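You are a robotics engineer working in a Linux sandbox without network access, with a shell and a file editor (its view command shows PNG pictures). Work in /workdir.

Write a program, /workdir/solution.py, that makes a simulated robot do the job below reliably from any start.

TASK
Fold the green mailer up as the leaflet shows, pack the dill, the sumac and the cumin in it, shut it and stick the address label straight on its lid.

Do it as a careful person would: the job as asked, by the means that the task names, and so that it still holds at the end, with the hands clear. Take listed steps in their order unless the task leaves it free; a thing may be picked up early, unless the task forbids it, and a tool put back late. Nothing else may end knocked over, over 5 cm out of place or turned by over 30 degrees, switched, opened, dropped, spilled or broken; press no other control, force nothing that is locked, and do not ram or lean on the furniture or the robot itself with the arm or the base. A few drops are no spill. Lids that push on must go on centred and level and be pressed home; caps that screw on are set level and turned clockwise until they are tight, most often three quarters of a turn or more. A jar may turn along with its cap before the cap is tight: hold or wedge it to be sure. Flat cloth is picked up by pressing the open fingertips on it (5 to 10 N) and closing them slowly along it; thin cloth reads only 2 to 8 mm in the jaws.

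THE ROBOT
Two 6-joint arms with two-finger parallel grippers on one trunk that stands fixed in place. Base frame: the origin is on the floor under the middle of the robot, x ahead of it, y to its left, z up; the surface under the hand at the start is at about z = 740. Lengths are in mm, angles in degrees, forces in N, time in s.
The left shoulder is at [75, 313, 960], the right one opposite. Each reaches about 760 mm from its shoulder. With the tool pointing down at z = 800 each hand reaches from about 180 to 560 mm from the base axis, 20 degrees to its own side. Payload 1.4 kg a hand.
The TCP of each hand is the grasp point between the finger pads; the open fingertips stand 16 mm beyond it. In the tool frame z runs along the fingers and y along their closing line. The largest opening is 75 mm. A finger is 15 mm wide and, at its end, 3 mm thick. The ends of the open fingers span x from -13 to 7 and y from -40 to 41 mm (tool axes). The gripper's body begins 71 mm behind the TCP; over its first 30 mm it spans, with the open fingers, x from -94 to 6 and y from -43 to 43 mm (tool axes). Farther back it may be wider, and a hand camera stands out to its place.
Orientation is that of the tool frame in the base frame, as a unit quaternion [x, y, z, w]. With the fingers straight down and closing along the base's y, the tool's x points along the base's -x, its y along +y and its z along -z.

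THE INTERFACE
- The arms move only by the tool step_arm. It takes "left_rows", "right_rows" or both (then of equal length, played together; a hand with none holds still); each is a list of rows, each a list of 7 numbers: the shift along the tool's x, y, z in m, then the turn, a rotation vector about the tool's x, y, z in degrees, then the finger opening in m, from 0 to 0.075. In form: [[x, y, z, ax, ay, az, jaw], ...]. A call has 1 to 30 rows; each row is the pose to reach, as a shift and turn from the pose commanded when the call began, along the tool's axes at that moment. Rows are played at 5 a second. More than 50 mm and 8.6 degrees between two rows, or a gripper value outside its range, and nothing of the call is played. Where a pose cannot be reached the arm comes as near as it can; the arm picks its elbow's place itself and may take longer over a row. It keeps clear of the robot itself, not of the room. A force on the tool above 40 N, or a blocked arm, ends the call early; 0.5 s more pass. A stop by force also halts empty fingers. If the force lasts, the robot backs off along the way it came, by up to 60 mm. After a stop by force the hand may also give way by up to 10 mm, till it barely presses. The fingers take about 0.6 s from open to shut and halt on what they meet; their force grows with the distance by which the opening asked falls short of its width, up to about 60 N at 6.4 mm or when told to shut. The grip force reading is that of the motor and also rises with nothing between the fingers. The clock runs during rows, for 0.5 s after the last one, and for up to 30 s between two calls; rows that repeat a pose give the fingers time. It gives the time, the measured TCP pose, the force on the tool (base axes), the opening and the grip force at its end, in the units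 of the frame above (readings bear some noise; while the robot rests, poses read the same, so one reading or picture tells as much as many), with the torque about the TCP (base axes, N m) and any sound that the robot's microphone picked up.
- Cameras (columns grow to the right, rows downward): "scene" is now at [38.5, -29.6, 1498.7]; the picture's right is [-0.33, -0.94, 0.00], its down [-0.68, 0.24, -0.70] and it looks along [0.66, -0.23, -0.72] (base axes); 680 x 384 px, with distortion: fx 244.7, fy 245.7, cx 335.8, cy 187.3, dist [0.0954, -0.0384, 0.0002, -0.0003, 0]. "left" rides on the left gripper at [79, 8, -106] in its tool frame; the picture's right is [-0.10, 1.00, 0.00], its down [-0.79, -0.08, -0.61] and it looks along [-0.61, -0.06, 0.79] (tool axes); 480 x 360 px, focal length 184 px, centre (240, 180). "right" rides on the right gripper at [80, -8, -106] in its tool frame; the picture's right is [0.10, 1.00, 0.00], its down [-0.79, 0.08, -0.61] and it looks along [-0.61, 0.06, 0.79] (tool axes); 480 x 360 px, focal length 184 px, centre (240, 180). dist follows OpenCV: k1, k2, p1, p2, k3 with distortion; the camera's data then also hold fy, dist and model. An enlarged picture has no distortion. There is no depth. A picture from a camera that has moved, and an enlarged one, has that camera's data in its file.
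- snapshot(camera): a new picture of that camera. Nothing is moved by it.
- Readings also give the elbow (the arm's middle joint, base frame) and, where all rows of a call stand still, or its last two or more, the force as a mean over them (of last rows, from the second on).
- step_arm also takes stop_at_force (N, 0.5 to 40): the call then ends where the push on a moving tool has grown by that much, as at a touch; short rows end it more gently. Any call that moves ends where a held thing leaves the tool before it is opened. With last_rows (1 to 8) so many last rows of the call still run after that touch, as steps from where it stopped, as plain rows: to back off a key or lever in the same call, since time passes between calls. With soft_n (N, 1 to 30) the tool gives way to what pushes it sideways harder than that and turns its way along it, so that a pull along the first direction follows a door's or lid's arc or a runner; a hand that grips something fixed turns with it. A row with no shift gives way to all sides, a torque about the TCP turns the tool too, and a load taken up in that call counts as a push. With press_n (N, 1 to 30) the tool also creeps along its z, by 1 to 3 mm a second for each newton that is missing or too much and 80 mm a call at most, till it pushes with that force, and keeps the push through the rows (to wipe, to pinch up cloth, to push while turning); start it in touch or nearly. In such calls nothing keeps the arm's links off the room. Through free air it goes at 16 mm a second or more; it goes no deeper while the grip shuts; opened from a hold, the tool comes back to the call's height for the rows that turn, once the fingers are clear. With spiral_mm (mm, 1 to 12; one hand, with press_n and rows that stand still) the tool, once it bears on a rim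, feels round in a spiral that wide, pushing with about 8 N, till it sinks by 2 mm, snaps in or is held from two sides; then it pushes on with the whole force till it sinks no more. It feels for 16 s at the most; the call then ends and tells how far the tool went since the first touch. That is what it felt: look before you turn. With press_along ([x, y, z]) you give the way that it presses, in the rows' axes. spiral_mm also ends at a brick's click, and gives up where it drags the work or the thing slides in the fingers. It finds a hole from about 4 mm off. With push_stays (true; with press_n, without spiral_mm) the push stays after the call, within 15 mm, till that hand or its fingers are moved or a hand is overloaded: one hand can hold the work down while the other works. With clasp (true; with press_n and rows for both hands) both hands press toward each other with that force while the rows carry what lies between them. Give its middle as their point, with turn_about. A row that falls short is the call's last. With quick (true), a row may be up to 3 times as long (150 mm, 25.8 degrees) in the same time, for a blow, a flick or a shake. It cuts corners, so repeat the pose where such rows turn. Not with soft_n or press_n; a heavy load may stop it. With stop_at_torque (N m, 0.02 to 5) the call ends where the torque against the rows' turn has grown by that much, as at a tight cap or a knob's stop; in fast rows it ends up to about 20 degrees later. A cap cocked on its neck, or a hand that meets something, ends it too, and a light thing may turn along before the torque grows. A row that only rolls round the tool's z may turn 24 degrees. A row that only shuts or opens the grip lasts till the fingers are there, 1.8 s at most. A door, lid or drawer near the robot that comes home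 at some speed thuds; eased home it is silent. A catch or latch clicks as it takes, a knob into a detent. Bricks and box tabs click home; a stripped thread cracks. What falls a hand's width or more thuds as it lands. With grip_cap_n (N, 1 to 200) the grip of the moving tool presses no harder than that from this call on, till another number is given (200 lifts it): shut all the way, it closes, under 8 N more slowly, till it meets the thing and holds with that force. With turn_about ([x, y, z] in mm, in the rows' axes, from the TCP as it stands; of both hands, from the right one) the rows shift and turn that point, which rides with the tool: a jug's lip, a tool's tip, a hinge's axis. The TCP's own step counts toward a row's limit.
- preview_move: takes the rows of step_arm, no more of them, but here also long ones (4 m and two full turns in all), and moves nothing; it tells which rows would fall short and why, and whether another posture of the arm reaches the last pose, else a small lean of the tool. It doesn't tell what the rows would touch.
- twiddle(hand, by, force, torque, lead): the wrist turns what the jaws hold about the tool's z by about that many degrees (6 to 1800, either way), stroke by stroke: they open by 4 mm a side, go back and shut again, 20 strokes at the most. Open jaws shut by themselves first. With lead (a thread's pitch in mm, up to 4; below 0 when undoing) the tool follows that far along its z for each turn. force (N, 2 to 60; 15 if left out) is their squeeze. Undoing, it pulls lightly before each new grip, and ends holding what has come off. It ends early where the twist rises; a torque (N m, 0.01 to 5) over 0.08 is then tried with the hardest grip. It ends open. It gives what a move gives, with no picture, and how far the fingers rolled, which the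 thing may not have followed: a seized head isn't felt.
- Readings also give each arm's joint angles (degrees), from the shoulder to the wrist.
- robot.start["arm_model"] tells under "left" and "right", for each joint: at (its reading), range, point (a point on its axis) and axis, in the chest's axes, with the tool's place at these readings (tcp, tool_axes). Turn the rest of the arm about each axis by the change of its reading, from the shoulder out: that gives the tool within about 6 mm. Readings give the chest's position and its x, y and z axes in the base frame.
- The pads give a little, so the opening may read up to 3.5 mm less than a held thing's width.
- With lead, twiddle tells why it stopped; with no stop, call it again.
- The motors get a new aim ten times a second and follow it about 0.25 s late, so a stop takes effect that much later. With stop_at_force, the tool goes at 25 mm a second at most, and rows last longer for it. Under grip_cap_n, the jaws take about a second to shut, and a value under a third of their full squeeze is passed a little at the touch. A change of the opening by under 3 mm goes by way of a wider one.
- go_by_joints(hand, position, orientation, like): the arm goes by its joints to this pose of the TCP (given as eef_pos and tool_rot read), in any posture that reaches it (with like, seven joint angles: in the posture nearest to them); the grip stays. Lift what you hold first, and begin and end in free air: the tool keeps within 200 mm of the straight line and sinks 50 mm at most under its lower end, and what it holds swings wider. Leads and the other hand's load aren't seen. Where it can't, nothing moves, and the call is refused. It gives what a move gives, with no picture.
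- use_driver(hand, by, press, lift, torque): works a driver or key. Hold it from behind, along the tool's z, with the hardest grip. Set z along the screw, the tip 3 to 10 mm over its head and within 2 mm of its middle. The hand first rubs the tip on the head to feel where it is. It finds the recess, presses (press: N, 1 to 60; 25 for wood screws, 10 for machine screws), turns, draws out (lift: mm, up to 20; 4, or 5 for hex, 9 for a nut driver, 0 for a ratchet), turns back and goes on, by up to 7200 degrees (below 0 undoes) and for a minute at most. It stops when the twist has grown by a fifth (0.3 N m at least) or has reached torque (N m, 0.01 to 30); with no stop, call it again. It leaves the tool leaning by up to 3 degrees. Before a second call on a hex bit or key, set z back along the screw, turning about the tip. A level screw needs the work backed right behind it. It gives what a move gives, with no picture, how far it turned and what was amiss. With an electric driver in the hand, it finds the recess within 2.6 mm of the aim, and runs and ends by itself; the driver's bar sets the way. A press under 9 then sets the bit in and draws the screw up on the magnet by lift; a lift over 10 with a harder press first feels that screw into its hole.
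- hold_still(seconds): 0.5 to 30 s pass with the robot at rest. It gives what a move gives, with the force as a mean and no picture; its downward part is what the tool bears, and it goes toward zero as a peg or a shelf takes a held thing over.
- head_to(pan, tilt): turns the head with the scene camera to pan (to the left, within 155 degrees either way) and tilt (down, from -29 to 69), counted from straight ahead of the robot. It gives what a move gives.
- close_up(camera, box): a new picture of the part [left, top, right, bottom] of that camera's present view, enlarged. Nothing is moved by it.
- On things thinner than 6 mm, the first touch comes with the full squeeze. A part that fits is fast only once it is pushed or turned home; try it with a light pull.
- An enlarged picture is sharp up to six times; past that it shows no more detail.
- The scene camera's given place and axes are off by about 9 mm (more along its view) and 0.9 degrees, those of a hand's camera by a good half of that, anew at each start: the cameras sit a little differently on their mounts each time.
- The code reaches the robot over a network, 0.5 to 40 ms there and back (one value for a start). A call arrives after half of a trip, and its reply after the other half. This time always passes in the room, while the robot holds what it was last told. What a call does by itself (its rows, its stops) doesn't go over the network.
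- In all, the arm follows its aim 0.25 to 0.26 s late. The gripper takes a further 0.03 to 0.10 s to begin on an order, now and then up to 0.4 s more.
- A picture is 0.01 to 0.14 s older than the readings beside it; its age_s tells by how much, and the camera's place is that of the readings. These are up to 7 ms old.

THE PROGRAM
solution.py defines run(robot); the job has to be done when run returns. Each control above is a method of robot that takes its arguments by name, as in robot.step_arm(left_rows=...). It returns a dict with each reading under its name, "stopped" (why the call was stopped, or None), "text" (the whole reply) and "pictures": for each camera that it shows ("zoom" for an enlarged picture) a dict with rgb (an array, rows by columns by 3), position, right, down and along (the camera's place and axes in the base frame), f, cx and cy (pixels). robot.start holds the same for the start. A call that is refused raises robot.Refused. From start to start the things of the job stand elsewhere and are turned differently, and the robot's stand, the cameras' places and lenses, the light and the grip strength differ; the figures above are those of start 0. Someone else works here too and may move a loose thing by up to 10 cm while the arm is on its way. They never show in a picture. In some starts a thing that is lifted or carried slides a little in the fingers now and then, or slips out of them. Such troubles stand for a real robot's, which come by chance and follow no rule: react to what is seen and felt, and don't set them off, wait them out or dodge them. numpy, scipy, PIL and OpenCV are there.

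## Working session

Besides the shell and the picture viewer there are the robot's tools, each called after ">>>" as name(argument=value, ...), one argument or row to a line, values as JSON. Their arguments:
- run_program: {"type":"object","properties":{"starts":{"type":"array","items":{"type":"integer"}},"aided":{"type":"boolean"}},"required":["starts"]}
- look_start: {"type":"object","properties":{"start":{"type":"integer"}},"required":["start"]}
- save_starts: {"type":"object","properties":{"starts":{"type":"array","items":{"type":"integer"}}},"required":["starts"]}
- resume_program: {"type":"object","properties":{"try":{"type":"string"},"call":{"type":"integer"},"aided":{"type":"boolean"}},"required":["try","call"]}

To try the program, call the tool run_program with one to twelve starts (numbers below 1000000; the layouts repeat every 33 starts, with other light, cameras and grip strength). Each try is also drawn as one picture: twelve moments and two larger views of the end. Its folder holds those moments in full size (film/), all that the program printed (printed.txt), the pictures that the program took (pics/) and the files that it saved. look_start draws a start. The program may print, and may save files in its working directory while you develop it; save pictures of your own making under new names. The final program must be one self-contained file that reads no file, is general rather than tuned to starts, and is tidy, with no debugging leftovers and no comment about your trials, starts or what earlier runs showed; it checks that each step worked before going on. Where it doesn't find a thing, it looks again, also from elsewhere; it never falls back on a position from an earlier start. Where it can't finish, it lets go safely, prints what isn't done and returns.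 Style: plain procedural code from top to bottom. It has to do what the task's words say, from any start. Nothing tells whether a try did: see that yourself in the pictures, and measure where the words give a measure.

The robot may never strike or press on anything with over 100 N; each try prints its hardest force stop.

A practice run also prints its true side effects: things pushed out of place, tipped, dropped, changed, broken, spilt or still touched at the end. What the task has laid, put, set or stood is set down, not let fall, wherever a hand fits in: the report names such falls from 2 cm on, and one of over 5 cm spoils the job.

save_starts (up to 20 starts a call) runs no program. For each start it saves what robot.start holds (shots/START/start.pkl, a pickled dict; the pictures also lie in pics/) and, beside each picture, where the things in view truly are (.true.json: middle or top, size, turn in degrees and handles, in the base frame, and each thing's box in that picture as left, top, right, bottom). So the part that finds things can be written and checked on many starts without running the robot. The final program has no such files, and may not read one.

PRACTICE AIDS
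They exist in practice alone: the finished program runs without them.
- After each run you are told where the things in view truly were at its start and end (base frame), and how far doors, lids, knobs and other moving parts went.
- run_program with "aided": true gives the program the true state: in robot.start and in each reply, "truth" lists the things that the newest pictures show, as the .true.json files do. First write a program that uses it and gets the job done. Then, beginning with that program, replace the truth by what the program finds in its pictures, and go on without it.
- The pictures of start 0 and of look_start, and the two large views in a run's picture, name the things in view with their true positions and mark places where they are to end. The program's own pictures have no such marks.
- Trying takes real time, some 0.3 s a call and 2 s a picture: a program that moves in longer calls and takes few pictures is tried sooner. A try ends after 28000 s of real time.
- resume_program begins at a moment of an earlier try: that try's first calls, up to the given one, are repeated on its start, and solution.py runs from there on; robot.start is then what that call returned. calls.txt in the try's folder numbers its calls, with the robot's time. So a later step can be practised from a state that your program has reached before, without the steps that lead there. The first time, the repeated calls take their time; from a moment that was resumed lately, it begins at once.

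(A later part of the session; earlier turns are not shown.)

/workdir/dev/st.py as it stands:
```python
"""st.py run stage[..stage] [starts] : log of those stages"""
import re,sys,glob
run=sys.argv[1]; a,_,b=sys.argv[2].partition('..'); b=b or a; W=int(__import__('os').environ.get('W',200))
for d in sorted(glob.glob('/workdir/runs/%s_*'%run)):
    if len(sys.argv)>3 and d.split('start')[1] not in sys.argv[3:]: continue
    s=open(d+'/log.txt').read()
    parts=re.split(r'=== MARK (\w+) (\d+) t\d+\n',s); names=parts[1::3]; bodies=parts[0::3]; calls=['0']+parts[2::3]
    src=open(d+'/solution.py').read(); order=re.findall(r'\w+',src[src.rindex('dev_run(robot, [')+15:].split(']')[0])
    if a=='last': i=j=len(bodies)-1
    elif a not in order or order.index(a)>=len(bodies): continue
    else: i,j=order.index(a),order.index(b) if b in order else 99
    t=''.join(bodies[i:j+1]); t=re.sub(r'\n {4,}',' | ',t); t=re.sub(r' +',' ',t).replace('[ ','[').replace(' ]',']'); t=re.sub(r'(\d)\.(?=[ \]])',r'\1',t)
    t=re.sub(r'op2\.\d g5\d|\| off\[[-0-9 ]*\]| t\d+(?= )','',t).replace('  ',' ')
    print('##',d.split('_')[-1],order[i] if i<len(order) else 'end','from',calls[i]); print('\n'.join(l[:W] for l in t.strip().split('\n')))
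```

>>> run_program(
  starts=[13,29,0,2,22,20,24,27],
  aided=true,
)

```text
start 13: the program ran to its end; ended at 14 s after 26 calls; force stops 0; side effects: none; picture: runs/062_start13/film.png
truly, at the start (base frame, mm): green mailer middle [477.0, -70.0, 741.0], turned -75.0 degrees; dill middle [552.0, 459.0, 759.0], turned -123.0 degrees; green mailer inside top [481.0, -69.0, 743.0], turned -75.0 degrees; sumac middle [623.0, 413.0, 759.0], turned -123.0 degrees; cumin middle [694.0, 366.0, 759.0], turned -123.0 degrees; address label middle [605.0, -382.0, 815.0], turned -55.0 degrees; green mailer left front ear middle [379.0, 17.0, 741.0], turned to -0.0 degrees (shut 90.0, open 0.0); green mailer front wall middle [407.0, -89.0, 741.0], turned to 0.0 degrees (shut 90.0, open 0.0); green mailer left outer wall middle [446.0, 46.0, 741.0], turned to -0.0 degrees (shut 90.0, open 0.0); green mailer left wall top middle [438.0, 75.0, 741.0], turned to -0.0 degrees (shut 90.0, open 0.0); green mailer left inner wall middle [430.0, 103.0, 741.0], turned to -0.0 degrees (shut 90.0, open 0.0); green mailer right front ear middle [437.0, -195.0, 741.0], turned to -0.0 degrees (shut 90.0, open 0.0); green mailer left back ear middle [517.0, 55.0, 741.0], turned to 0.0 degrees (shut 90.0, open 0.0); green mailer back wall middle [548.0, -51.0, 741.0], turned to -0.0 degrees (shut 90.0, open 0.0); green mailer right outer wall middle [508.0, -186.0, 741.0], turned to -0.0 degrees (shut 90.0, open 0.0); green mailer right wall top middle [516.0, -215.0, 741.0], turned to -0.0 degrees (shut 90.0, open 0.0)
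truly, at the end (base frame, mm): green mailer middle [477.0, -70.0, 741.0], turned -75.0 degrees; dill middle [552.0, 459.0, 759.0], turned -123.0 degrees; sumac middle [623.0, 413.0, 759.0], turned -123.0 degrees; cumin middle [694.0, 366.0, 759.0], turned -123.0 degrees; address label middle [605.0, -382.0, 815.0], turned -55.0 degrees; green mailer front wall middle [407.0, -89.0, 741.0], turned to 0.0 degrees (shut 90.0, open 0.0); green mailer right front ear middle [437.0, -195.0, 741.0], turned to -0.0 degrees (shut 90.0, open 0.0); green mailer left front ear middle [379.0, 17.0, 741.0], turned to -0.0 degrees (shut 90.0, open 0.0); green mailer right outer wall middle [508.0, -186.0, 741.0], turned to -0.0 degrees (shut 90.0, open 0.0); green mailer left outer wall middle [446.0, 46.0, 741.0], turned to -0.0 degrees (shut 90.0, open 0.0); green mailer right wall top middle [516.0, -215.0, 741.0], turned to -0.0 degrees (shut 90.0, open 0.0); green mailer left wall top middle [438.0, 75.0, 741.0], turned to -0.0 degrees (shut 90.0, open 0.0); green mailer right inner wall middle [524.0, -243.0, 741.0], turned to 0.0 degrees (shut 90.0, open 0.0); green mailer back wall middle [548.0, -51.0, 741.0], turned to -0.0 degrees (shut 90.0, open 0.0); green mailer left inner wall middle [430.0, 103.0, 741.0], turned to -0.0 degrees (shut 90.0, open 0.0); green mailer right back ear middle [575.0, -157.0, 741.0], turned to 0.0 degrees (shut 90.0, open 0.0)
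truly, parts that move: green mailer left front ear turns from 90 (shut) to 0 (open) degrees: -0 at the start, -0 to -0 on the way, -0 at the end; green mailer front wall turns from 90 (shut) to 0 (open) degrees: 0 at the start, 0 to 0 on the way, 0 at the end; green mailer left outer wall turns from 90 (shut) to 0 (open) degrees: -0 at the start, -0 to -0 on the way, -0 at the end; green mailer left wall top turns from 90 (shut) to 0 (open) degrees: -0 at the start, -0 to -0 on the way, -0 at the end; green mailer left inner wall turns from 90 (shut) to 0 (open) degrees: -0 at the start, -0 to -0 on the way, -0 at the end; green mailer right front ear turns from 90 (shut) to 0 (open) degrees: -0 at the start, -0 to -0 on the way, -0 at the end; green mailer left back ear turns from 90 (shut) to 0 (open) degrees: 0 at the start, 0 to 0 on the way, 0 at the end; green mailer back wall turns from 90 (shut) to 0 (open) degrees: -0 at the start, -0 to -0 on the way, -0 at the end
Trouble in survey: the label was not found.
Trouble in survey: a pose is out of the right arm's reach.
Trouble in letting go: a pose is out of the right arm's reach.
Trouble in letting go: a pose is out of the right arm's reach.
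Not done: finding the things, calibrating the arms, raising the back wall, moving the mailer off the table's edge, raising the front wall, creasing the front wall, creasing the back wall, folding the left ears in, folding the right ears in, rolling the left side in, rolling the right side in, packing the tins, bending the tuck flap, bending the right wing, bending the left wing, lowering the lid, shutting the lid, putting the label on, rubbing the label down.

start 29: the program ran to its end; ended at 13 s after 26 calls; force stops 0; side effects: none; picture: runs/062_start29/film.png
truly, at the start (base frame, mm): green mailer middle [489.0, -116.0, 741.0], turned -79.0 degrees; dill middle [466.0, 304.0, 759.0], turned -129.0 degrees; green mailer inside top [493.0, -115.0, 743.0], turned -79.0 degrees; sumac middle [532.0, 251.0, 759.0], turned -129.0 degrees; cumin middle [599.0, 198.0, 759.0], turned -129.0 degrees; address label middle [617.0, -435.0, 815.0], turned -53.0 degrees; green mailer front wall middle [418.0, -130.0, 741.0], turned to 0.0 degrees (shut 90.0, open 0.0); green mailer right front ear middle [441.0, -237.0, 741.0], turned to -0.0 degrees (shut 90.0, open 0.0); green mailer left front ear middle [398.0, -22.0, 741.0], turned to -0.0 degrees (shut 90.0, open 0.0); green mailer right outer wall middle [513.0, -233.0, 741.0], turned to -0.0 degrees (shut 90.0, open 0.0); green mailer right wall top middle [519.0, -263.0, 741.0], turned to -0.0 degrees (shut 90.0, open 0.0); green mailer right inner wall middle [525.0, -291.0, 741.0], turned to 0.0 degrees (shut 90.0, open 0.0); green mailer left outer wall middle [466.0, 2.0, 741.0], turned to -0.0 degrees (shut 90.0, open 0.0); green mailer back wall middle [561.0, -101.0, 741.0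], turned to -0.0 degrees (shut 90.0, open 0.0); green mailer right back ear middle [581.0, -209.0, 741.0], turned to 0.0 degrees (shut 90.0, open 0.0); green mailer left wall top middle [460.0, 31.0, 741.0], turned to -0.0 degrees (shut 90.0, open 0.0)
truly, at the end (base frame, mm): green mailer middle [489.0, -116.0, 741.0], turned -79.0 degrees; dill middle [466.0, 304.0, 759.0], turned -129.0 degrees; green mailer inside top [493.0, -115.0, 743.0], turned -79.0 degrees; sumac middle [532.0, 251.0, 759.0], turned -129.0 degrees; cumin middle [599.0, 198.0, 759.0], turned -129.0 degrees; green mailer front wall middle [418.0, -130.0, 741.0], turned to 0.0 degrees (shut 90.0, open 0.0); green mailer left front ear middle [398.0, -22.0, 741.0], turned to -0.0 degrees (shut 90.0, open 0.0); green mailer right front ear middle [441.0, -237.0, 741.0], turned to -0.0 degrees (shut 90.0, open 0.0); green mailer left outer wall middle [466.0, 2.0, 741.0], turned to -0.0 degrees (shut 90.0, open 0.0); green mailer left wall top middle [460.0, 31.0, 741.0], turned to -0.0 degrees (shut 90.0, open 0.0); green mailer right outer wall middle [513.0, -233.0, 741.0], turned to -0.0 degrees (shut 90.0, open 0.0); green mailer left inner wall middle [454.0, 60.0, 741.0], turned to -0.0 degrees (shut 90.0, open 0.0); green mailer right wall top middle [519.0, -263.0, 741.0], turned to -0.0 degrees (shut 90.0, open 0.0); green mailer back wall middle [561.0, -101.0, 741.0], turned to -0.0 degrees (shut 90.0, open 0.0); green mailer right inner wall middle [525.0, -291.0, 741.0], turned to 0.0 degrees (shut 90.0, open 0.0); green mailer left back ear middle [538.0, 6.0, 741.0], turned to 0.0 degrees (shut 90.0, open 0.0)
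truly, parts that move: green mailer front wall turns from 90 (shut) to 0 (open) degrees: 0 at the start, 0 to 0 on the way, 0 at the end; green mailer right front ear turns from 90 (shut) to 0 (open) degrees: -0 at the start, -0 to -0 on the way, -0 at the end; green mailer left front ear turns from 90 (shut) to 0 (open) degrees: -0 at the start, -0 to -0 on the way, -0 at the end; green mailer right outer wall turns from 90 (shut) to 0 (open) degrees: -0 at the start, -0 to -0 on the way, -0 at the end; green mailer right wall top turns from 90 (shut) to 0 (open) degrees: -0 at the start, -0 to -0 on the way, -0 at the end; green mailer right inner wall turns from 90 (shut) to 0 (open) degrees: 0 at the start, 0 to 0 on the way, 0 at the end; green mailer left outer wall turns from 90 (shut) to 0 (open) degrees: -0 at the start, -0 to -0 on the way, -0 at the end; green mailer back wall turns from 90 (shut) to 0 (open) degrees: -0 at the start, -0 to -0 on the way, -0 at the end
Trouble in survey: the label was not found.
Trouble in survey: a pose is out of the right arm's reach.
Trouble in letting go: a pose is out of the right arm's reach.
Trouble in letting go: a pose is out of the right arm's reach.
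Not done: finding the things, calibrating the arms, raising the back wall, moving the mailer off the table's edge, raising the front wall, creasing the front wall, creasing the back wall, folding the left ears in, folding the right ears in, rolling the left side in, rolling the right side in, packing the tins, bending the tuck flap, bending the right wing, bending the left wing, lowering the lid, shutting the lid, putting the label on, rubbing the label down.

start 0: the program ran to its end; ended at 594 s after 338 calls; force stops 0; side effects: none; picture: runs/062_start0/film.png
truly, at the start (base frame, mm): green mailer middle [472.0, -2.0, 741.0], turned -79.0 degrees; dill middle [614.0, 224.0, 759.0], turned 27.0 degrees; green mailer inside top [476.0, -1.0, 743.0], turned -79.0 degrees; sumac middle [575.0, 300.0, 759.0], turned 27.0 degrees; cumin middle [537.0, 376.0, 759.0], turned 27.0 degrees; address label middle [453.0, -445.0, 815.0], turned -58.0 degrees; green mailer front wall middle [401.0, -15.0, 741.0], turned to 0.0 degrees (shut 90.0, open 0.0); green mailer right front ear middle [422.0, -123.0, 741.0], turned to -0.0 degrees (shut 90.0, open 0.0); green mailer right outer wall middle [494.0, -120.0, 741.0], turned to -0.0 degrees (shut 90.0, open 0.0); green mailer left front ear middle [381.0, 93.0, 741.0], turned to -0.0 degrees (shut 90.0, open 0.0); green mailer right wall top middle [500.0, -149.0, 741.0], turned to -0.0 degrees (shut 90.0, open 0.0); green mailer right inner wall middle [505.0, -177.0, 741.0], turned to 0.0 degrees (shut 90.0, open 0.0); green mailer left outer wall middle [450.0, 116.0, 741.0], turned to -0.0 degrees (shut 90.0, open 0.0); green mailer back wall middle [544.0, 12.0, 741.0], turned to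 -0.0 degrees (shut 90.0, open 0.0); green mailer right back ear middle [563.0, -96.0, 741.0], turned to 0.0 degrees (shut 90.0, open 0.0); green mailer left wall top middle [444.0, 146.0, 741.0], turned to -0.0 degrees (shut 90.0, open 0.0)
truly, at the end (base frame, mm): green mailer middle [371.0, 5.0, 741.0], turned -88.0 degrees; dill middle [614.0, 224.0, 759.0], turned 27.0 degrees; green mailer inside top [375.0, 5.0, 743.0], turned -88.0 degrees; sumac middle [575.0, 300.0, 759.0], turned 27.0 degrees; cumin middle [537.0, 376.0, 759.0], turned 27.0 degrees; address label middle [453.0, -445.0, 815.0], turned -58.0 degrees; label feeder middle [494.0, -419.0, 777.0], turned -58.0 degrees; green mailer left inner wall middle [364.0, 183.0, 742.0], turned to -0.0 degrees (shut 90.0, open 0.0); green mailer left wall top middle [365.0, 154.0, 742.0], turned to 0.2 degrees (shut 90.0, open 0.0); green mailer right inner wall middle [378.0, -174.0, 742.0], turned to 0.5 degrees (shut 90.0, open 0.0); green mailer left lid wing middle [416.0, 101.0, 841.0], turned to 47.6 degrees (shut 90.0, open 0.0); green mailer left front ear middle [326.0, 95.0, 773.0], turned to 85.0 degrees (shut 90.0, open 0.0); green mailer left outer wall middle [366.0, 125.0, 742.0], turned to 0.2 degrees (shut 90.0, open 0.0); green mailer right wall top middle [376.0, -145.0, 742.0], turned to -0.5 degrees (shut 90.0, open 0.0); green mailer left back ear middle [398.0, 96.0, 769.0], turned to 89.4 degrees (shut 90.0, open 0.0)
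truly, parts that move: green mailer front wall turns from 90 (shut) to 0 (open) degrees: 0 at the start, 0 to 108.9 on the way, 60.8 at the end; green mailer right front ear turns from 90 (shut) to 0 (open) degrees: -0 at the start, -0 to 162.8 on the way, 90.5 at the end; green mailer right outer wall turns from 90 (shut) to 0 (open) degrees: -0 at the start, -0.1 to 2.3 on the way, 0.3 at the end; green mailer left front ear turns from 90 (shut) to 0 (open) degrees: -0 at the start, -0 to 150.9 on the way, 85 at the end; green mailer right wall top turns from 90 (shut) to 0 (open) degrees: -0 at the start, -0.7 to 0.6 on the way, -0.5 at the end; green mailer right inner wall turns from 90 (shut) to 0 (open) degrees: 0 at the start, 0 to 0.8 on the way, 0.5 at the end; green mailer left outer wall turns from 90 (shut) to 0 (open) degrees: -0 at the start, -0.1 to 0.5 on the way, 0.2 at the end; green mailer back wall turns from 90 (shut) to 0 (open) degrees: -0 at the start, -0.1 to 95 on the way, 80.6 at the end
Trouble in crease_back: the back crease stands at only 66 degrees.
Trouble in crease_back: the back crease stands at only 69 degrees.
Trouble in left_side: the back crease stands at only 74 degrees.
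Trouble in left_side: the back crease stands at only 80 degrees.
Trouble in left_side: the back crease stands at only 83 degrees.
Not done: rolling the left side in, rolling the right side in, packing the tins, bending the tuck flap, bending the right wing, bending the left wing, lowering the lid, shutting the lid, putting the label on, rubbing the label down.

start 2: the program ran to its end; ended at 454 s after 293 calls; force stops 0; side effects: none; picture: runs/062_start2/film.png
truly, at the start (base frame, mm): green mailer middle [452.0, 48.0, 741.0], turned -96.0 degrees; dill middle [434.0, 388.0, 759.0], turned -18.0 degrees; green mailer inside top [456.0, 48.0, 743.0], turned -96.0 degrees; sumac middle [461.0, 469.0, 759.0], turned -18.0 degrees; cumin middle [488.0, 550.0, 759.0], turned -18.0 degrees; address label middle [457.0, -256.0, 815.0], turned -95.0 degrees; label feeder middle [505.0, -260.0, 777.0], turned -95.0 degrees; white parcel board middle [461.0, 469.0, 744.0], turned -18.0 degrees; green mailer right inner wall middle [434.0, -129.0, 741.0], turned to 0.0 degrees (shut 90.0, open 0.0); green mailer right wall top middle [437.0, -101.0, 741.0], turned to -0.0 degrees (shut 90.0, open 0.0); green mailer right front ear middle [370.0, -54.0, 741.0], turned to -0.0 degrees (shut 90.0, open 0.0); green mailer right outer wall middle [440.0, -71.0, 741.0], turned to -0.0 degrees (shut 90.0, open 0.0); green mailer right back ear middle [512.0, -68.0, 741.0], turned to 0.0 degrees (shut 90.0, open 0.0)
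truly, at the end (base frame, mm): green mailer middle [395.0, 92.0, 741.0], turned -87.0 degrees; dill middle [434.0, 388.0, 759.0], turned -18.0 degrees; green mailer inside top [399.0, 93.0, 743.0], turned -87.0 degrees; sumac middle [461.0, 469.0, 759.0], turned -18.0 degrees; cumin middle [488.0, 550.0, 759.0], turned -18.0 degrees; address label middle [457.0, -256.0, 815.0], turned -95.0 degrees; white parcel board middle [461.0, 469.0, 744.0], turned -18.0 degrees; green mailer left inner wall middle [384.0, 271.0, 742.0], turned to -0.0 degrees (shut 90.0, open 0.0); green mailer left wall top middle [386.0, 242.0, 742.0], turned to 0.4 degrees (shut 90.0, open 0.0); green mailer left lid wing middle [454.0, 197.0, 838.0], turned to 0.1 degrees (shut 90.0, open 0.0); green mailer left front ear middle [357.0, 179.0, 770.0], turned to 94.5 degrees (shut 90.0, open 0.0); green mailer left outer wall middle [388.0, 212.0, 742.0], turned to 0.2 degrees (shut 90.0, open 0.0); green mailer left back ear middle [421.0, 185.0, 770.0], turned to 87.3 degrees (shut 90.0, open 0.0); label feeder middle [505.0, -260.0, 777.0], turned -95.0 degrees; green mailer tuck flap middle [473.0, 97.0, 904.0], turned to 0.8 degrees (shut 90.0, open 0.0); green mailer front wall middle [343.0, 89.0, 767.0], turned to 78.1 degrees (shut 90.0, open 0.0)
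truly, parts that move: green mailer right inner wall turns from 90 (shut) to 0 (open) degrees: 0 at the start, 0 to 0.8 on the way, 0.6 at the end; green mailer right wall top turns from 90 (shut) to 0 (open) degrees: -0 at the start, -0.7 to 0.9 on the way, -0.5 at the end; green mailer right front ear turns from 90 (shut) to 0 (open) degrees: -0 at the start, -1.9 to 158.9 on the way, 90.7 at the end; green mailer right outer wall turns from 90 (shut) to 0 (open) degrees: -0 at the start, -0.1 to 1.9 on the way, 0.2 at the end; green mailer right back ear turns from 90 (shut) to 0 (open) degrees: 0 at the start, -4.6 to 154.1 on the way, 88 at the end; green mailer left inner wall turns from 90 (shut) to 0 (open) degrees: -0 at the start, -0 to -0 on the way, -0 at the end; green mailer left front ear turns from 90 (shut) to 0 (open) degrees: -0 at the start, -1.9 to 165.7 on the way, 94.5 at the end; green mailer left wall top turns from 90 (shut) to 0 (open) degrees: -0 at the start, -0 to 0.5 on the way, 0.4 at the end
Trouble in left_side: the back crease stands at only 80 degrees.
Trouble in left_side: the back crease stands at only 82 degrees.
Trouble in left_side: the back crease stands at only 79 degrees.
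Not done: rolling the left side in, rolling the right side in, packing the tins, bending the tuck flap, bending the right wing, bending the left wing, lowering the lid, shutting the lid, putting the label on, rubbing the label down.

start 22: the program ran to its end; ended at 998 s after 719 calls; force stops 0; side effects: none; picture: runs/062_start22/film.png
truly, at the start (base frame, mm): green mailer middle [349.0, -31.0, 741.0], turned -88.0 degrees; dill middle [517.0, 376.0, 759.0], turned 141.0 degrees; green mailer inside top [353.0, -31.0, 743.0], turned -88.0 degrees; sumac middle [464.0, 310.0, 759.0], turned 141.0 degrees; cumin middle [411.0, 244.0, 759.0], turned 141.0 degrees; address label middle [337.0, -440.0, 815.0], turned -98.0 degrees; green mailer left inner wall middle [343.0, 147.0, 741.0], turned to -0.0 degrees (shut 90.0, open 0.0); green mailer left wall top middle [344.0, 119.0, 741.0], turned to -0.0 degrees (shut 90.0, open 0.0); green mailer left outer wall middle [345.0, 89.0, 741.0], turned to -0.0 degrees (shut 90.0, open 0.0); green mailer right front ear middle [280.0, -143.0, 741.0], turned to -0.0 degrees (shut 90.0, open 0.0); green mailer right outer wall middle [352.0, -151.0, 741.0], turned to -0.0 degrees (shut 90.0, open 0.0); green mailer right wall top middle [353.0, -181.0, 741.0], turned to -0.0 degrees (shut 90.0, open 0.0); green mailer front wall middle [276.0, -33.0, 741.0], turned to 0.0 degrees (shut 90.0, open 0.0); green mailer left front ear middle [274.0, 76.0, 741.0], turned to -0.0 degrees (shut 90.0, open 0.0); green mailer left back ear middle [417.0, 81.0, 741.0], turned to 0.0 degrees (shut 90.0, open 0.0); green mailer right inner wall middle [354.0, -210.0, 741.0], turned to 0.0 degrees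 (shut 90.0, open 0.0)
truly, at the end (base frame, mm): green mailer middle [429.0, 4.0, 741.0], turned -74.0 degrees; dill middle [450.0, -43.0, 754.0], turned 87.0 degrees; sumac middle [438.0, 5.0, 754.0], turned 97.0 degrees; cumin middle [427.0, 51.0, 754.0], turned 104.0 degrees; address label middle [448.0, -10.0, 800.0], turned -74.0 degrees; label feeder middle [384.0, -447.0, 777.0], turned -98.0 degrees; white parcel board middle [463.0, 306.0, 744.0], turned 141.0 degrees
truly, parts that move: green mailer left inner wall turns from 90 (shut) to 0 (open) degrees: -0 at the start, -0 to 110.1 on the way, 97 at the end; green mailer left wall top turns from 90 (shut) to 0 (open) degrees: -0 at the start, -0 to 98.9 on the way, 82.1 at the end; green mailer left outer wall turns from 90 (shut) to 0 (open) degrees: -0 at the start, -0 to 90.5 on the way, 89.5 at the end; green mailer right front ear turns from 90 (shut) to 0 (open) degrees: -0 at the start, -7.1 to 167.6 on the way, 89.4 at the end; green mailer right outer wall turns from 90 (shut) to 0 (open) degrees: -0 at the start, -0.1 to 90.4 on the way, 89.4 at the end; green mailer right wall top turns from 90 (shut) to 0 (open) degrees: -0 at the start, -0.6 to 99.2 on the way, 83.1 at the end; green mailer front wall turns from 90 (shut) to 0 (open) degrees: 0 at the start, -1.5 to 138.1 on the way, 88.9 at the end; green mailer left front ear turns from 90 (shut) to 0 (open) degrees: -0 at the start, -7.1 to 162 on the way, 89.4 at the end
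Trouble in left_side: the back crease stands at only 84 degrees.
Trouble in shut: the lid crease stands at only 55 degrees.
Trouble in shut: the mailer has moved.
Trouble in shut: the lid crease stands at only 51 degrees.
The mailer is folded, packed, shut and labelled.

start 20: the program ran to its end; ended at 879 s after 589 calls; force stops 0; side effects: none; picture: runs/062_start20/film.png
truly, at the start (base frame, mm): green mailer middle [469.0, 16.0, 741.0], turned -126.0 degrees; dill middle [785.0, 365.0, 759.0], turned 109.0 degrees; green mailer inside top [472.0, 14.0, 743.0], turned -126.0 degrees; sumac middle [705.0, 337.0, 759.0], turned 109.0 degrees; cumin middle [625.0, 309.0, 759.0], turned 109.0 degrees; address label middle [450.0, -345.0, 815.0], turned -93.0 degrees; green mailer right front ear middle [347.0, -31.0, 741.0], turned to -0.0 degrees (shut 90.0, open 0.0); green mailer right inner wall middle [364.0, -129.0, 741.0], turned to 0.0 degrees (shut 90.0, open 0.0); green mailer right wall top middle [381.0, -105.0, 741.0], turned to -0.0 degrees (shut 90.0, open 0.0); green mailer right outer wall middle [399.0, -81.0, 741.0], turned to -0.0 degrees (shut 90.0, open 0.0); green mailer right back ear middle [463.0, -115.0, 741.0], turned to 0.0 degrees (shut 90.0, open 0.0); green mailer front wall middle [410.0, 59.0, 741.0], turned to 0.0 degrees (shut 90.0, open 0.0); green mailer right lid wing middle [527.0, -151.0, 741.0], turned to 0.0 degrees (shut 90.0, open 0.0); green mailer back wall middle [528.0, -27.0, 741.0], turned to -0.0 degrees (shut 90.0, open 0.0); green mailer left front ear middle [476.0, 147.0, 741.0], turned to -0.0 degrees (shut 90.0, open 0.0); green mailer lid middle [586.0, -69.0, 741.0],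 turned to -0.0 degrees (shut 90.0, open 0.0)
truly, at the end (base frame, mm): green mailer middle [418.0, 22.0, 741.0], turned -89.0 degrees; dill middle [422.0, 76.0, 754.0], turned 15.0 degrees; address label middle [420.0, 3.0, 794.0], turned -89.0 degrees; label feeder middle [498.0, -348.0, 777.0], turned -93.0 degrees; green mailer left wall top middle [417.0, 112.0, 795.0], turned to 83.3 degrees (shut 90.0, open 0.0); green mailer left front ear middle [390.0, 112.0, 767.0], turned to 89.4 degrees (shut 90.0, open 0.0); green mailer left outer wall middle [417.0, 116.0, 768.0], turned to 89.5 degrees (shut 90.0, open 0.0); green mailer left inner wall middle [417.0, 109.0, 770.0], turned to 95.9 degrees (shut 90.0, open 0.0)
truly, parts that move: green mailer right front ear turns from 90 (shut) to 0 (open) degrees: -0 at the start, -2 to 166.1 on the way, 89.4 at the end; green mailer right inner wall turns from 90 (shut) to 0 (open) degrees: 0 at the start, 0 to 100.9 on the way, 96.4 at the end; green mailer right wall top turns from 90 (shut) to 0 (open) degrees: -0 at the start, -0.7 to 97.8 on the way, 82.8 at the end; green mailer right outer wall turns from 90 (shut) to 0 (open) degrees: -0 at the start, -0.1 to 90.4 on the way, 89.5 at the end; green mailer right back ear turns from 90 (shut) to 0 (open) degrees: 0 at the start, -3.7 to 154.2 on the way, 89.4 at the end; green mailer front wall turns from 90 (shut) to 0 (open) degrees: 0 at the start, -0.1 to 135.3 on the way, 88.9 at the end; green mailer right lid wing turns from 90 (shut) to 0 (open) degrees: 0 at the start, -0.9 to 150.1 on the way, 88.8 at the end; green mailer back wall turns from 90 (shut) to 0 (open) degrees: -0 at the start, -0.1 to 97.1 on the way, 90.3 at the end
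Trouble in left_side: the back crease stands at only 84 degrees.
Trouble in pack: the dill is out of reach.
The mailer is folded, packed, shut and labelled.

start 24: the program ran to its end; ended at 911 s after 651 calls; force stops 0; side effects: none; picture: runs/062_start24/film.png
truly, at the start (base frame, mm): green mailer middle [351.0, -79.0, 741.0], turned -71.0 degrees; dill middle [586.0, 331.0, 759.0], turned 87.0 degrees; green mailer inside top [355.0, -78.0, 743.0], turned -71.0 degrees; sumac middle [501.0, 335.0, 759.0], turned 87.0 degrees; cumin middle [416.0, 339.0, 759.0], turned 87.0 degrees; address label middle [344.0, -428.0, 815.0], turned -62.0 degrees; green mailer front wall middle [282.0, -103.0, 741.0], turned to 0.0 degrees (shut 90.0, open 0.0); green mailer left front ear middle [247.0, 1.0, 741.0], turned to -0.0 degrees (shut 90.0, open 0.0); green mailer left outer wall middle [311.0, 34.0, 741.0], turned to -0.0 degrees (shut 90.0, open 0.0); green mailer left wall top middle [301.0, 63.0, 741.0], turned to -0.0 degrees (shut 90.0, open 0.0); green mailer right front ear middle [320.0, -206.0, 741.0], turned to -0.0 degrees (shut 90.0, open 0.0); green mailer back wall middle [420.0, -55.0, 741.0], turned to -0.0 degrees (shut 90.0, open 0.0); green mailer left inner wall middle [292.0, 90.0, 741.0], turned to -0.0 degrees (shut 90.0, open 0.0); green mailer left back ear middle [382.0, 48.0, 741.0], turned to 0.0 degrees (shut 90.0, open 0.0); green mailer right outer wall middle [391.0, -192.0, 741.0], turned to -0.0 degrees (shut 90.0, open 0.0); green mailer right wall top middle [401.0, -220.0, 741.0], turned to -0.0 degrees (shut 90.0, open 0.0)
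truly, at the end (base frame, mm): green mailer middle [433.0, 12.0, 741.0], turned -75.0 degrees; dill middle [453.0, -30.0, 754.0], turned 39.0 degrees; cumin middle [424.0, 65.0, 754.0], turned 38.0 degrees; address label middle [446.0, -10.0, 794.0], turned -75.0 degrees; label feeder middle [387.0, -405.0, 777.0], turned -62.0 degrees; white parcel board middle [501.0, 335.0, 744.0], turned 87.0 degrees; green mailer left wall top middle [409.0, 99.0, 795.0], turned to 82.1 degrees (shut 90.0, open 0.0)
truly, parts that move: green mailer front wall turns from 90 (shut) to 0 (open) degrees: 0 at the start, -1.7 to 135.8 on the way, 88.3 at the end; green mailer left front ear turns from 90 (shut) to 0 (open) degrees: -0 at the start, -2.8 to 167.2 on the way, 89.4 at the end; green mailer left outer wall turns from 90 (shut) to 0 (open) degrees: -0 at the start, -0.1 to 90.5 on the way, 89.5 at the end; green mailer left wall top turns from 90 (shut) to 0 (open) degrees: -0 at the start, -0 to 97.9 on the way, 82.1 at the end; green mailer right front ear turns from 90 (shut) to 0 (open) degrees: -0 at the start, -2.8 to 159.7 on the way, 89.4 at the end; green mailer back wall turns from 90 (shut) to 0 (open) degrees: -0 at the start, -0 to 91.5 on the way, 90.2 at the end; green mailer left inner wall turns from 90 (shut) to 0 (open) degrees: -0 at the start, -0.1 to 102.8 on the way, 97.1 at the end; green mailer left back ear turns from 90 (shut) to 0 (open) degrees: 0 at the start, -1.1 to 153.4 on the way, 89.4 at the end
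Trouble in left_side: the back crease stands at only 83 degrees.
Trouble in left_side: the back crease stands at only 84 degrees.
Trouble in shut: the lid crease stands at only 43 degrees.
The mailer is folded, packed, shut and labelled.

start 27: the program ran to its end; ended at 461 s after 293 calls; force stops 0; side effects: none; picture: runs/062_start27/film.png
truly, at the start (base frame, mm): green mailer middle [412.0, 40.0, 741.0], turned -95.0 degrees; dill middle [583.0, 469.0, 759.0], turned 109.0 degrees; green mailer inside top [416.0, 40.0, 743.0], turned -95.0 degrees; sumac middle [503.0, 441.0, 759.0], turned 109.0 degrees; cumin middle [422.0, 414.0, 759.0], turned 109.0 degrees; address label middle [474.0, -328.0, 815.0], turned -94.0 degrees; label feeder middle [521.0, -331.0, 777.0], turned -94.0 degrees; green mailer right inner wall middle [397.0, -138.0, 741.0], turned to 0.0 degrees (shut 90.0, open 0.0); green mailer right wall top middle [399.0, -109.0, 741.0], turned to -0.0 degrees (shut 90.0, open 0.0); white parcel board middle [503.0, 441.0, 744.0], turned 109.0 degrees; green mailer right outer wall middle [402.0, -79.0, 741.0], turned to -0.0 degrees (shut 90.0, open 0.0); green mailer right front ear middle [332.0, -63.0, 741.0], turned to -0.0 degrees (shut 90.0, open 0.0); green mailer right back ear middle [474.0, -75.0, 741.0], turned to 0.0 degrees (shut 90.0, open 0.0)
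truly, at the end (base frame, mm): green mailer middle [376.0, 21.0, 741.0], turned -85.0 degrees; dill middle [583.0, 469.0, 759.0], turned 109.0 degrees; green mailer inside top [380.0, 22.0, 743.0], turned -85.0 degrees; sumac middle [503.0, 441.0, 759.0], turned 109.0 degrees; cumin middle [422.0, 414.0, 759.0], turned 109.0 degrees; address label middle [474.0, -328.0, 815.0], turned -94.0 degrees; white parcel board middle [503.0, 441.0, 744.0], turned 109.0 degrees; label feeder middle [521.0, -331.0, 777.0], turned -94.0 degrees; green mailer left inner wall middle [361.0, 200.0, 742.0], turned to -0.0 degrees (shut 90.0, open 0.0); green mailer left wall top middle [363.0, 171.0, 742.0], turned to 0.3 degrees (shut 90.0, open 0.0); green mailer right inner wall middle [391.0, -157.0, 742.0], turned to 0.5 degrees (shut 90.0, open 0.0); green mailer left lid wing middle [432.0, 127.0, 838.0], turned to 0.2 degrees (shut 90.0, open 0.0); green mailer left outer wall middle [366.0, 141.0, 742.0], turned to 0.2 degrees (shut 90.0, open 0.0); green mailer left front ear middle [337.0, 107.0, 770.0], turned to 94.7 degrees (shut 90.0, open 0.0); green mailer right wall top middle [389.0, -128.0, 742.0], turned to -0.5 degrees (shut 90.0, open 0.0); green mailer left back ear middle [400.0, 115.0, 770.0], turned to 87.2 degrees (shut 90.0, open 0.0)
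truly, parts that move: green mailer right inner wall turns from 90 (shut) to 0 (open) degrees: 0 at the start, 0 to 0.8 on the way, 0.5 at the end; green mailer right wall top turns from 90 (shut) to 0 (open) degrees: -0 at the start, -0.7 to 0.6 on the way, -0.5 at the end; green mailer right outer wall turns from 90 (shut) to 0 (open) degrees: -0 at the start, -0.3 to 2.5 on the way, 0.1 at the end; green mailer right front ear turns from 90 (shut) to 0 (open) degrees: -0 at the start, -3 to 167.6 on the way, 89.4 at the end; green mailer right back ear turns from 90 (shut) to 0 (open) degrees: 0 at the start, -3.9 to 156.1 on the way, 88.8 at the end; green mailer left inner wall turns from 90 (shut) to 0 (open) degrees: -0 at the start, -0 to -0 on the way, -0 at the end; green mailer left front ear turns from 90 (shut) to 0 (open) degrees: -0 at the start, -3 to 167.4 on the way, 94.7 at the end; green mailer left wall top turns from 90 (shut) to 0 (open) degrees: -0 at the start, -0 to 0.4 on the way, 0.3 at the end
Trouble in left_side: the back crease stands at only 83 degrees.
Trouble in left_side: the back crease stands at only 81 degrees.
Trouble in left_side: the back crease stands at only 83 degrees.
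Not done: rolling the left side in, rolling the right side in, packing the tins, bending the tuck flap, bending the right wing, bending the left wing, lowering the lid, shutting the lid, putting the label on, rubbing the label down.
```

```bash
cd /workdir; cat runs/062_start13/log.txt | cut -c1-200 | head -20; ls runs/062_start13/pics; cat src/p3_things.py
```

```text
frame [483.  -69.7 -75.1] true [477. -70. -75.] head [  9.    3.  -11.3  -0.    0.2  -0.2] edge 361.3 0.2
     dill [560 455 748] 0.86 e[1 -4 0]
     sumac [630 408 748] 0.54 e[0 -5 0]
     cumin [701 362 748] 0.75 e[0 -4 0]
     label [862 488 -90 75] 0.25 e[251 870]
     label [862 488 -90 75] 0.25 e[251 870]
     label [862 488 -90 75] 0.25 e[251 870]
TROUBLE #21 survey the label was not found
      box[483 -70 -75]
UNREACH right [   6.9 -206.3  274.9] [ 38.5  13.   78.2  86.   89.3 -11.7] 13.9
UNREACH right [   7.  -206.2  292.4] [ 38.5  14.3  72.1  86.   89.3 -11.7] 39.5
UNREACH right [   7.2 -206.2  309.9] [ 38.4  16.3  64.   86.   89.3 -11.8] 71.3
UNREACH right [   7.3 -206.1  327.4] [ 38.4  20.3  50.6  86.   89.3 -11.8] 120.7
UNREACH right [  20.1 -211.9  341.4] [ 36.7  30.1  15.   86.   89.3 -13.5] 248.7
TROUBLE #23 survey a pose is out of the right arm's reach
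UNREACH right [   6.8 -206.3  275. ] [ 38.5  13.   78.2  86.   89.3 -11.7] 14.1
UNREACH right [   6.9 -206.2  292.5] [ 38.5  14.3  72.   86.   89.3 -11.7] 39.7
UNREACH right [   7.1 -206.2  310. ] [ 38.4  16.3  63.9  86.   89.3 -11.8] 71.5
UNREACH right [   7.2 -206.1  327.5] [ 38.4  20.3  50.5  86.   89.3 -11.8] 121.2
UNREACH right [  20.  -211.9  341.5] [ 36.8  28.9  16.2  86.   89.3 -13.5] 250.8
000_left.json
000_left.png
000_right.json
000_right.png
000_scene.json
000_scene.png
007_scene.json
007_scene.png
008_zoom.json
008_zoom.png
009_scene.json
009_scene.png
010_zoom.json
010_zoom.png
011_scene.json
011_scene.png
012_zoom.json
012_zoom.png
013_scene.json
013_scene.png
014_zoom.json
014_zoom.png
015_scene.json
015_scene.png
016_zoom.json
016_zoom.png
018_scene.json
018_scene.png
019_zoom.json
019_zoom.png
021_scene.json
021_scene.png
022_zoom.json
022_zoom.png
023_zoom.json
023_zoom.png
025_zoom.json
025_zoom.png


# ---------------------------------------------------------------- finding the tins

TINS = ("dill", "sumac", "cumin")
TIN = 22.0  # a tin's height
BOARD = 8.0  # the thickness of the board that the tins stand on


def paint(name, rgb):
    """From 0 to 1, how like that tin's paint each pixel is: dill is blue, sumac red and cumin yellow."""
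    r, g, b = np.moveaxis(rgb, -1, 0)
    tint = {"dill": (b - g) / (b + g + 20) + 0.22, "sumac": (r - g) / (r + g + 20),
            "cumin": (np.minimum(g, 2 * g - 0.7 * r) - b) / (g + b + 20) * (r > g)}[name]
    return np.clip((tint - 0.22) / 0.12, 0, 1)


def see_tin(cam, name, P, span):
    """The tin's foot within span of the point P and at its height, and how well the tin's paint fits there."""
    x, y = np.meshgrid(*[np.arange(-span - 55, span + 56.0)] * 2, indexing="ij")
    points = P + np.stack([x, y, np.full_like(x, TIN)], -1)
    top = paint(name, sample(cam["rgb"].astype(np.float32), project(cam, points)))
    ray, grid = cam["position"] - P, np.moveaxis(np.mgrid[-55:56, -55:56], 0, 2)
    radius = np.array([np.linalg.norm(grid - ray[:2] * depth / ray[2], axis=2) for depth in np.linspace(0, TIN, 9)])
    label = radius[0] < 14
    painted, around = (radius.min(0) < 20.5) & (radius[0] > 15.5), (radius.min(0) > 22) & (radius.min(0) < 28)
    weights = painted / painted.sum() - 0.5 * label / label.sum() - 0.6 * around / around.sum()
    _, share, _, (column, row) = cv2.minMaxLoc(cv2.matchTemplate(top, weights.astype(np.float32), cv2.TM_CCORR))
    return points[row + 55, column + 55] - TIN * UP, share


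def in_mailer(P):
    return (np.abs(to_box(P)[:2]) < [85, 45]).all()


def floor_at(P):
    """The height of what a tin at P stands on."""
    on_board = "board" not in S or (np.abs(to_box(P, S["board"])[:2]) < [135, 65]).all()
    return TABLE + (CARD if in_mailer(P) else BOARD * on_board)


def find_tin(name, near=None):
    """The tin's foot, seen from the head: near a point, or else anywhere on the table, with the left hand moved aside."""
    for look in range(near is None, 4):
        if look > 1:
            travel(left=[raised(S["aim"][LEFT], 40), (parked if look == 2 else aside)(LEFT)])
        if look:
            near = see_tin(scene_view(), name, np.array([540, 330 if look == 1 else 100, TABLE + BOARD]), 330 if look == 1 else 520)[0]
        zoom = scene_zoom(near, 70)
        P = see_tin(zoom, name, near, 50)[0]
        P, share = see_tin(zoom, name, np.r_[P[:2], floor_at(P)], 12)
        note_tin(name, P, share)
        if share > 0.3:
            return P
    raise Trouble(f"the {name} was not found")


def find_board():
    """Finds the tins, and the board by the two of them that stand most as they were set out on it."""
    S["tins"] = {name: find_tin(name) for name in TINS}
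    dill, sumac, cumin = S["tins"].values()
    _, middle, along = min(((abs(np.linalg.norm(along) - 170), middle, along) for middle, along in (
        ((dill + cumin) / 2, cumin - dill), (sumac, 2 * (cumin - sumac)), (sumac, 2 * (sumac - dill)))), key=lambda way: way[0])
    S["board"] = np.r_[middle[:2], np.degrees(np.arctan2(along[1], along[0]))]


# ---------------------------------------------------------------- finding the label

FEEDER = 75.0  # the label's height over the table
LABEL = np.array([(25, 35, 0), (-25, 35, 0), (-25, -35, 0), (25, -35, 0)], float)


def paper(cam, P, size):
    """How much like white paper each pixel is near the point P, with print up to size across wiped out."""
    pixels = size * cam["f"] / np.linalg.norm(P - cam["position"])
    light = cv2.GaussianBlur(cam["rgb"].astype(np.float32).min(2), (0, 0), 0.6)
    light = cv2.morphologyEx(light, cv2.MORPH_CLOSE, np.ones((int(pixels) | 1,) * 2))
    white = np.percentile(sample(light, project(cam, P + rectangle(24, 24)[0])[None]), 70)
    return np.clip(light / (white + 1), 0, 1)


def label_rim(x):
    """The label's rim on the feeder, for x = (x, y, yaw, height)."""
    P, N = rectangle(50, 70)
    return to_world(P + x[3] * UP, x), N @ frame(x)[1].T


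def search_label(cam):
    """The rough place of the white label on the front of its dark feeder, and how well that fits."""
    light = from_above(cam, TABLE + FEEDER, 2).min(2)
    light = np.clip(cv2.morphologyEx(light, cv2.MORPH_CLOSE, np.ones((3, 3))) / np.percentile(light[50:250], 80), 0, 1)
    return best_match(light - 0.25, LABEL, range(-140, -39, 5), 12, 2)


def see_label(place, reach):
    """The label near a place (x, y, yaw, height) in an enlarged picture from the head, and the share of its rim that shows."""
    middle = to_world(place[3] * UP, place)
    zoom = scene_zoom(middle, 70)
    return fit_rim(zoom, paper(zoom, middle, 3), label_rim, place, [20, 20, 20, 0.01], (reach, 8, 3))


def find_label():
    """The label's place on its feeder as (x, y, yaw, height). Where it doesn't show, the right hand moves aside."""
    for look in range(3):
        if look:
            travel(right=[raised(S["aim"][RIGHT], 40), (parked if look == 1 else aside)(RIGHT)])
        place, agree = see_label([*search_label(scene_view())[0], FEEDER], 16)
        note_label(place, agree)
        if agree > 0.5:
            return place
    raise Trouble("the label was not found")
```

```bash
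cd /workdir; W=170 python3 dev/st.py 062 left_side 2 27 | head -90
```

```text
## start2 left_side from 201
#206 one R[89 26 29] e[-1 3 1] F[-2 1 3] op2.8 g9 | rbe=91 fw=89
#208 drawn R[89 21 18] e[-1 2 2] F[2 -2 6] op2.8 g5
#209 astride R[89 6 13] e[-1 1 0] F[-1 2 1] op34.0 g0 | rbe=88
#210 both R[87 8 14] e[-3 3 1] F[-2 3 1] op2.8 g19 | rbe=91
#211 drawn R[86 9 12] e[-3 6 7] F[2 -4 12] op2.3 g18 | rfe=92 off[-2 -1 1] 
#216 held R[87 8 12] e[-3 5 6] F[3 -2 8] op2.7 g18 | bw=81
TROUBLE #218 left_side the back crease stands at only 80 degrees
#231 hold L[-60 -51 25] e[0 2 -1] F[2 1 11] | rfe=91 rbe=88 fw=80 bw=79 box[380 91 -85]
#238 one R[88 25 28] e[-1 2 0] F[1 -2 3] op2.2 g22 | rbe=90 fw=89 bw=77 box[373 91 -90]
#240 drawn R[88 25 25] e[-1 6 9] F[3 -6 19] r[2 0 0] op2.2 g22 | bw=79
#243 astride R[89 6 13] e[-1 1 0] F[-3 2 -1] op33.7 g0 | rbe=88
#244 both R[89 4 13] e[-1 -1 0] F[1 -1 0] op3.1 g4 | rfe=87 rbe=87
#245 drawn R[88 5 9] e[-2 2 4] F[-1 -1 5] op3.1 g4 | rfe=90 rbe=90
#250 held R[88 3 8] e[-2 1 2] F[1 0 5] | bw=82
TROUBLE #252 left_side the back crease stands at only 82 degrees
#265 hold L[-60 -51 26] e[0 4 0] F[1 2 11] | rbe=88 fw=79 bw=78 box[381 94 -87]
#270 one R[89 26 29] e[-1 3 1] F[1 -1 4] op2.9 g10 | rbe=91 fw=89
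#272 drawn R[88 23 21] e[-1 4 5] F[2 -3 10] op3.1 g6 | bw=84
#275 astride R[90 5 13] e[0 0 0] F[-4 3 -1] op33.8 g0 | rbe=88
#276 both R[88 6 14] e[-1 1 1] F[-4 3 0] op2.6 g18
#277 drawn R[88 7 12] e[-1 4 7] F[1 -1 11] op2.6 g19 | rfe=91 rbe=91
#282 held R[89 6 11] e[-1 4 5] F[0 -1 10] op2.6 g19 | bw=80
TROUBLE #284 left_side the back crease stands at only 79 degrees
## start27 left_side from 201
#206 one R[88 26 29] e[-1 3 1] F[0 0 2] op2.8 g10 | rbe=90 fw=89
#208 drawn R[88 22 18] e[-1 3 2] F[0 -1 6] op3.0 g5
#210 astride R[90 4 12] e[0 -1 -1] F[-2 3 -2] op33.5 g0 | rbe=89
#211 both R[88 6 13] e[-1 1 0] F[-1 1 1] op2.9 g9 | rfe=90
#212 drawn R[89 6 8] e[-1 3 3] F[0 -2 7] op3.3 g6
#217 held R[89 5 8] e[-1 3 2] F[1 -1 6] | bw=84
TROUBLE #219 left_side the back crease stands at only 83 degrees
#232 hold L[-58 -53 26] e[2 2 0] F[-2 -1 7] | bw=78 fw=79 box[401 12 -86]
#239 one R[88 26 28] e[-1 3 0] F[2 -2 2] op2.8 g9 | rbe=90 bw=77 fw=89 box[375 18 -90]
#241 drawn R[87 23 19] e[-2 4 3] F[2 -2 8] op2.8 g6
#244 astride R[89 5 13] e[0 0 0] F[-3 2 -3] op33.6 g0 | rbe=89
#245 both R[88 6 14] e[-1 1 1] F[-2 3 0] op2.8 g19
#246 drawn R[88 7 10] e[-2 4 5] F[1 -5 17] op2.5 g19 | rfe=92 rbe=92
#251 held R[89 5 10] e[-2 3 4] F[2 -3 10] op2.7 g19 | bw=82
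TROUBLE #253 left_side the back crease stands at only 81 degrees
#266 hold L[-58 -53 26] e[1 1 0] F[1 1 4] | rbe=89 bw=78 fw=79 lid=-1 box[382 22 -87]
#271 one R[89 26 29] e[-1 3 1] F[0 0 2] op2.6 g23 | fw=89
#273 drawn R[88 25 23] e[-1 6 7] F[2 -8 18] op2.4 g23 | rbe=91 bw=84
#275 astride R[90 5 12] e[0 0 -1] F[-1 3 -2] op33.5 g0 | rbe=89
#276 both R[89 5 13] e[-1 0 0] F[-1 0 0] op2.8 g6 | rfe=89
#277 drawn R[88 5 8] e[-1 2 3] F[1 -3 7] op2.7 g6
#282 held R[89 2 8] e[-1 1 2] F[1 -1 4] op2.9 g6
TROUBLE #284 left_side the back crease stands at only 83 degrees
```

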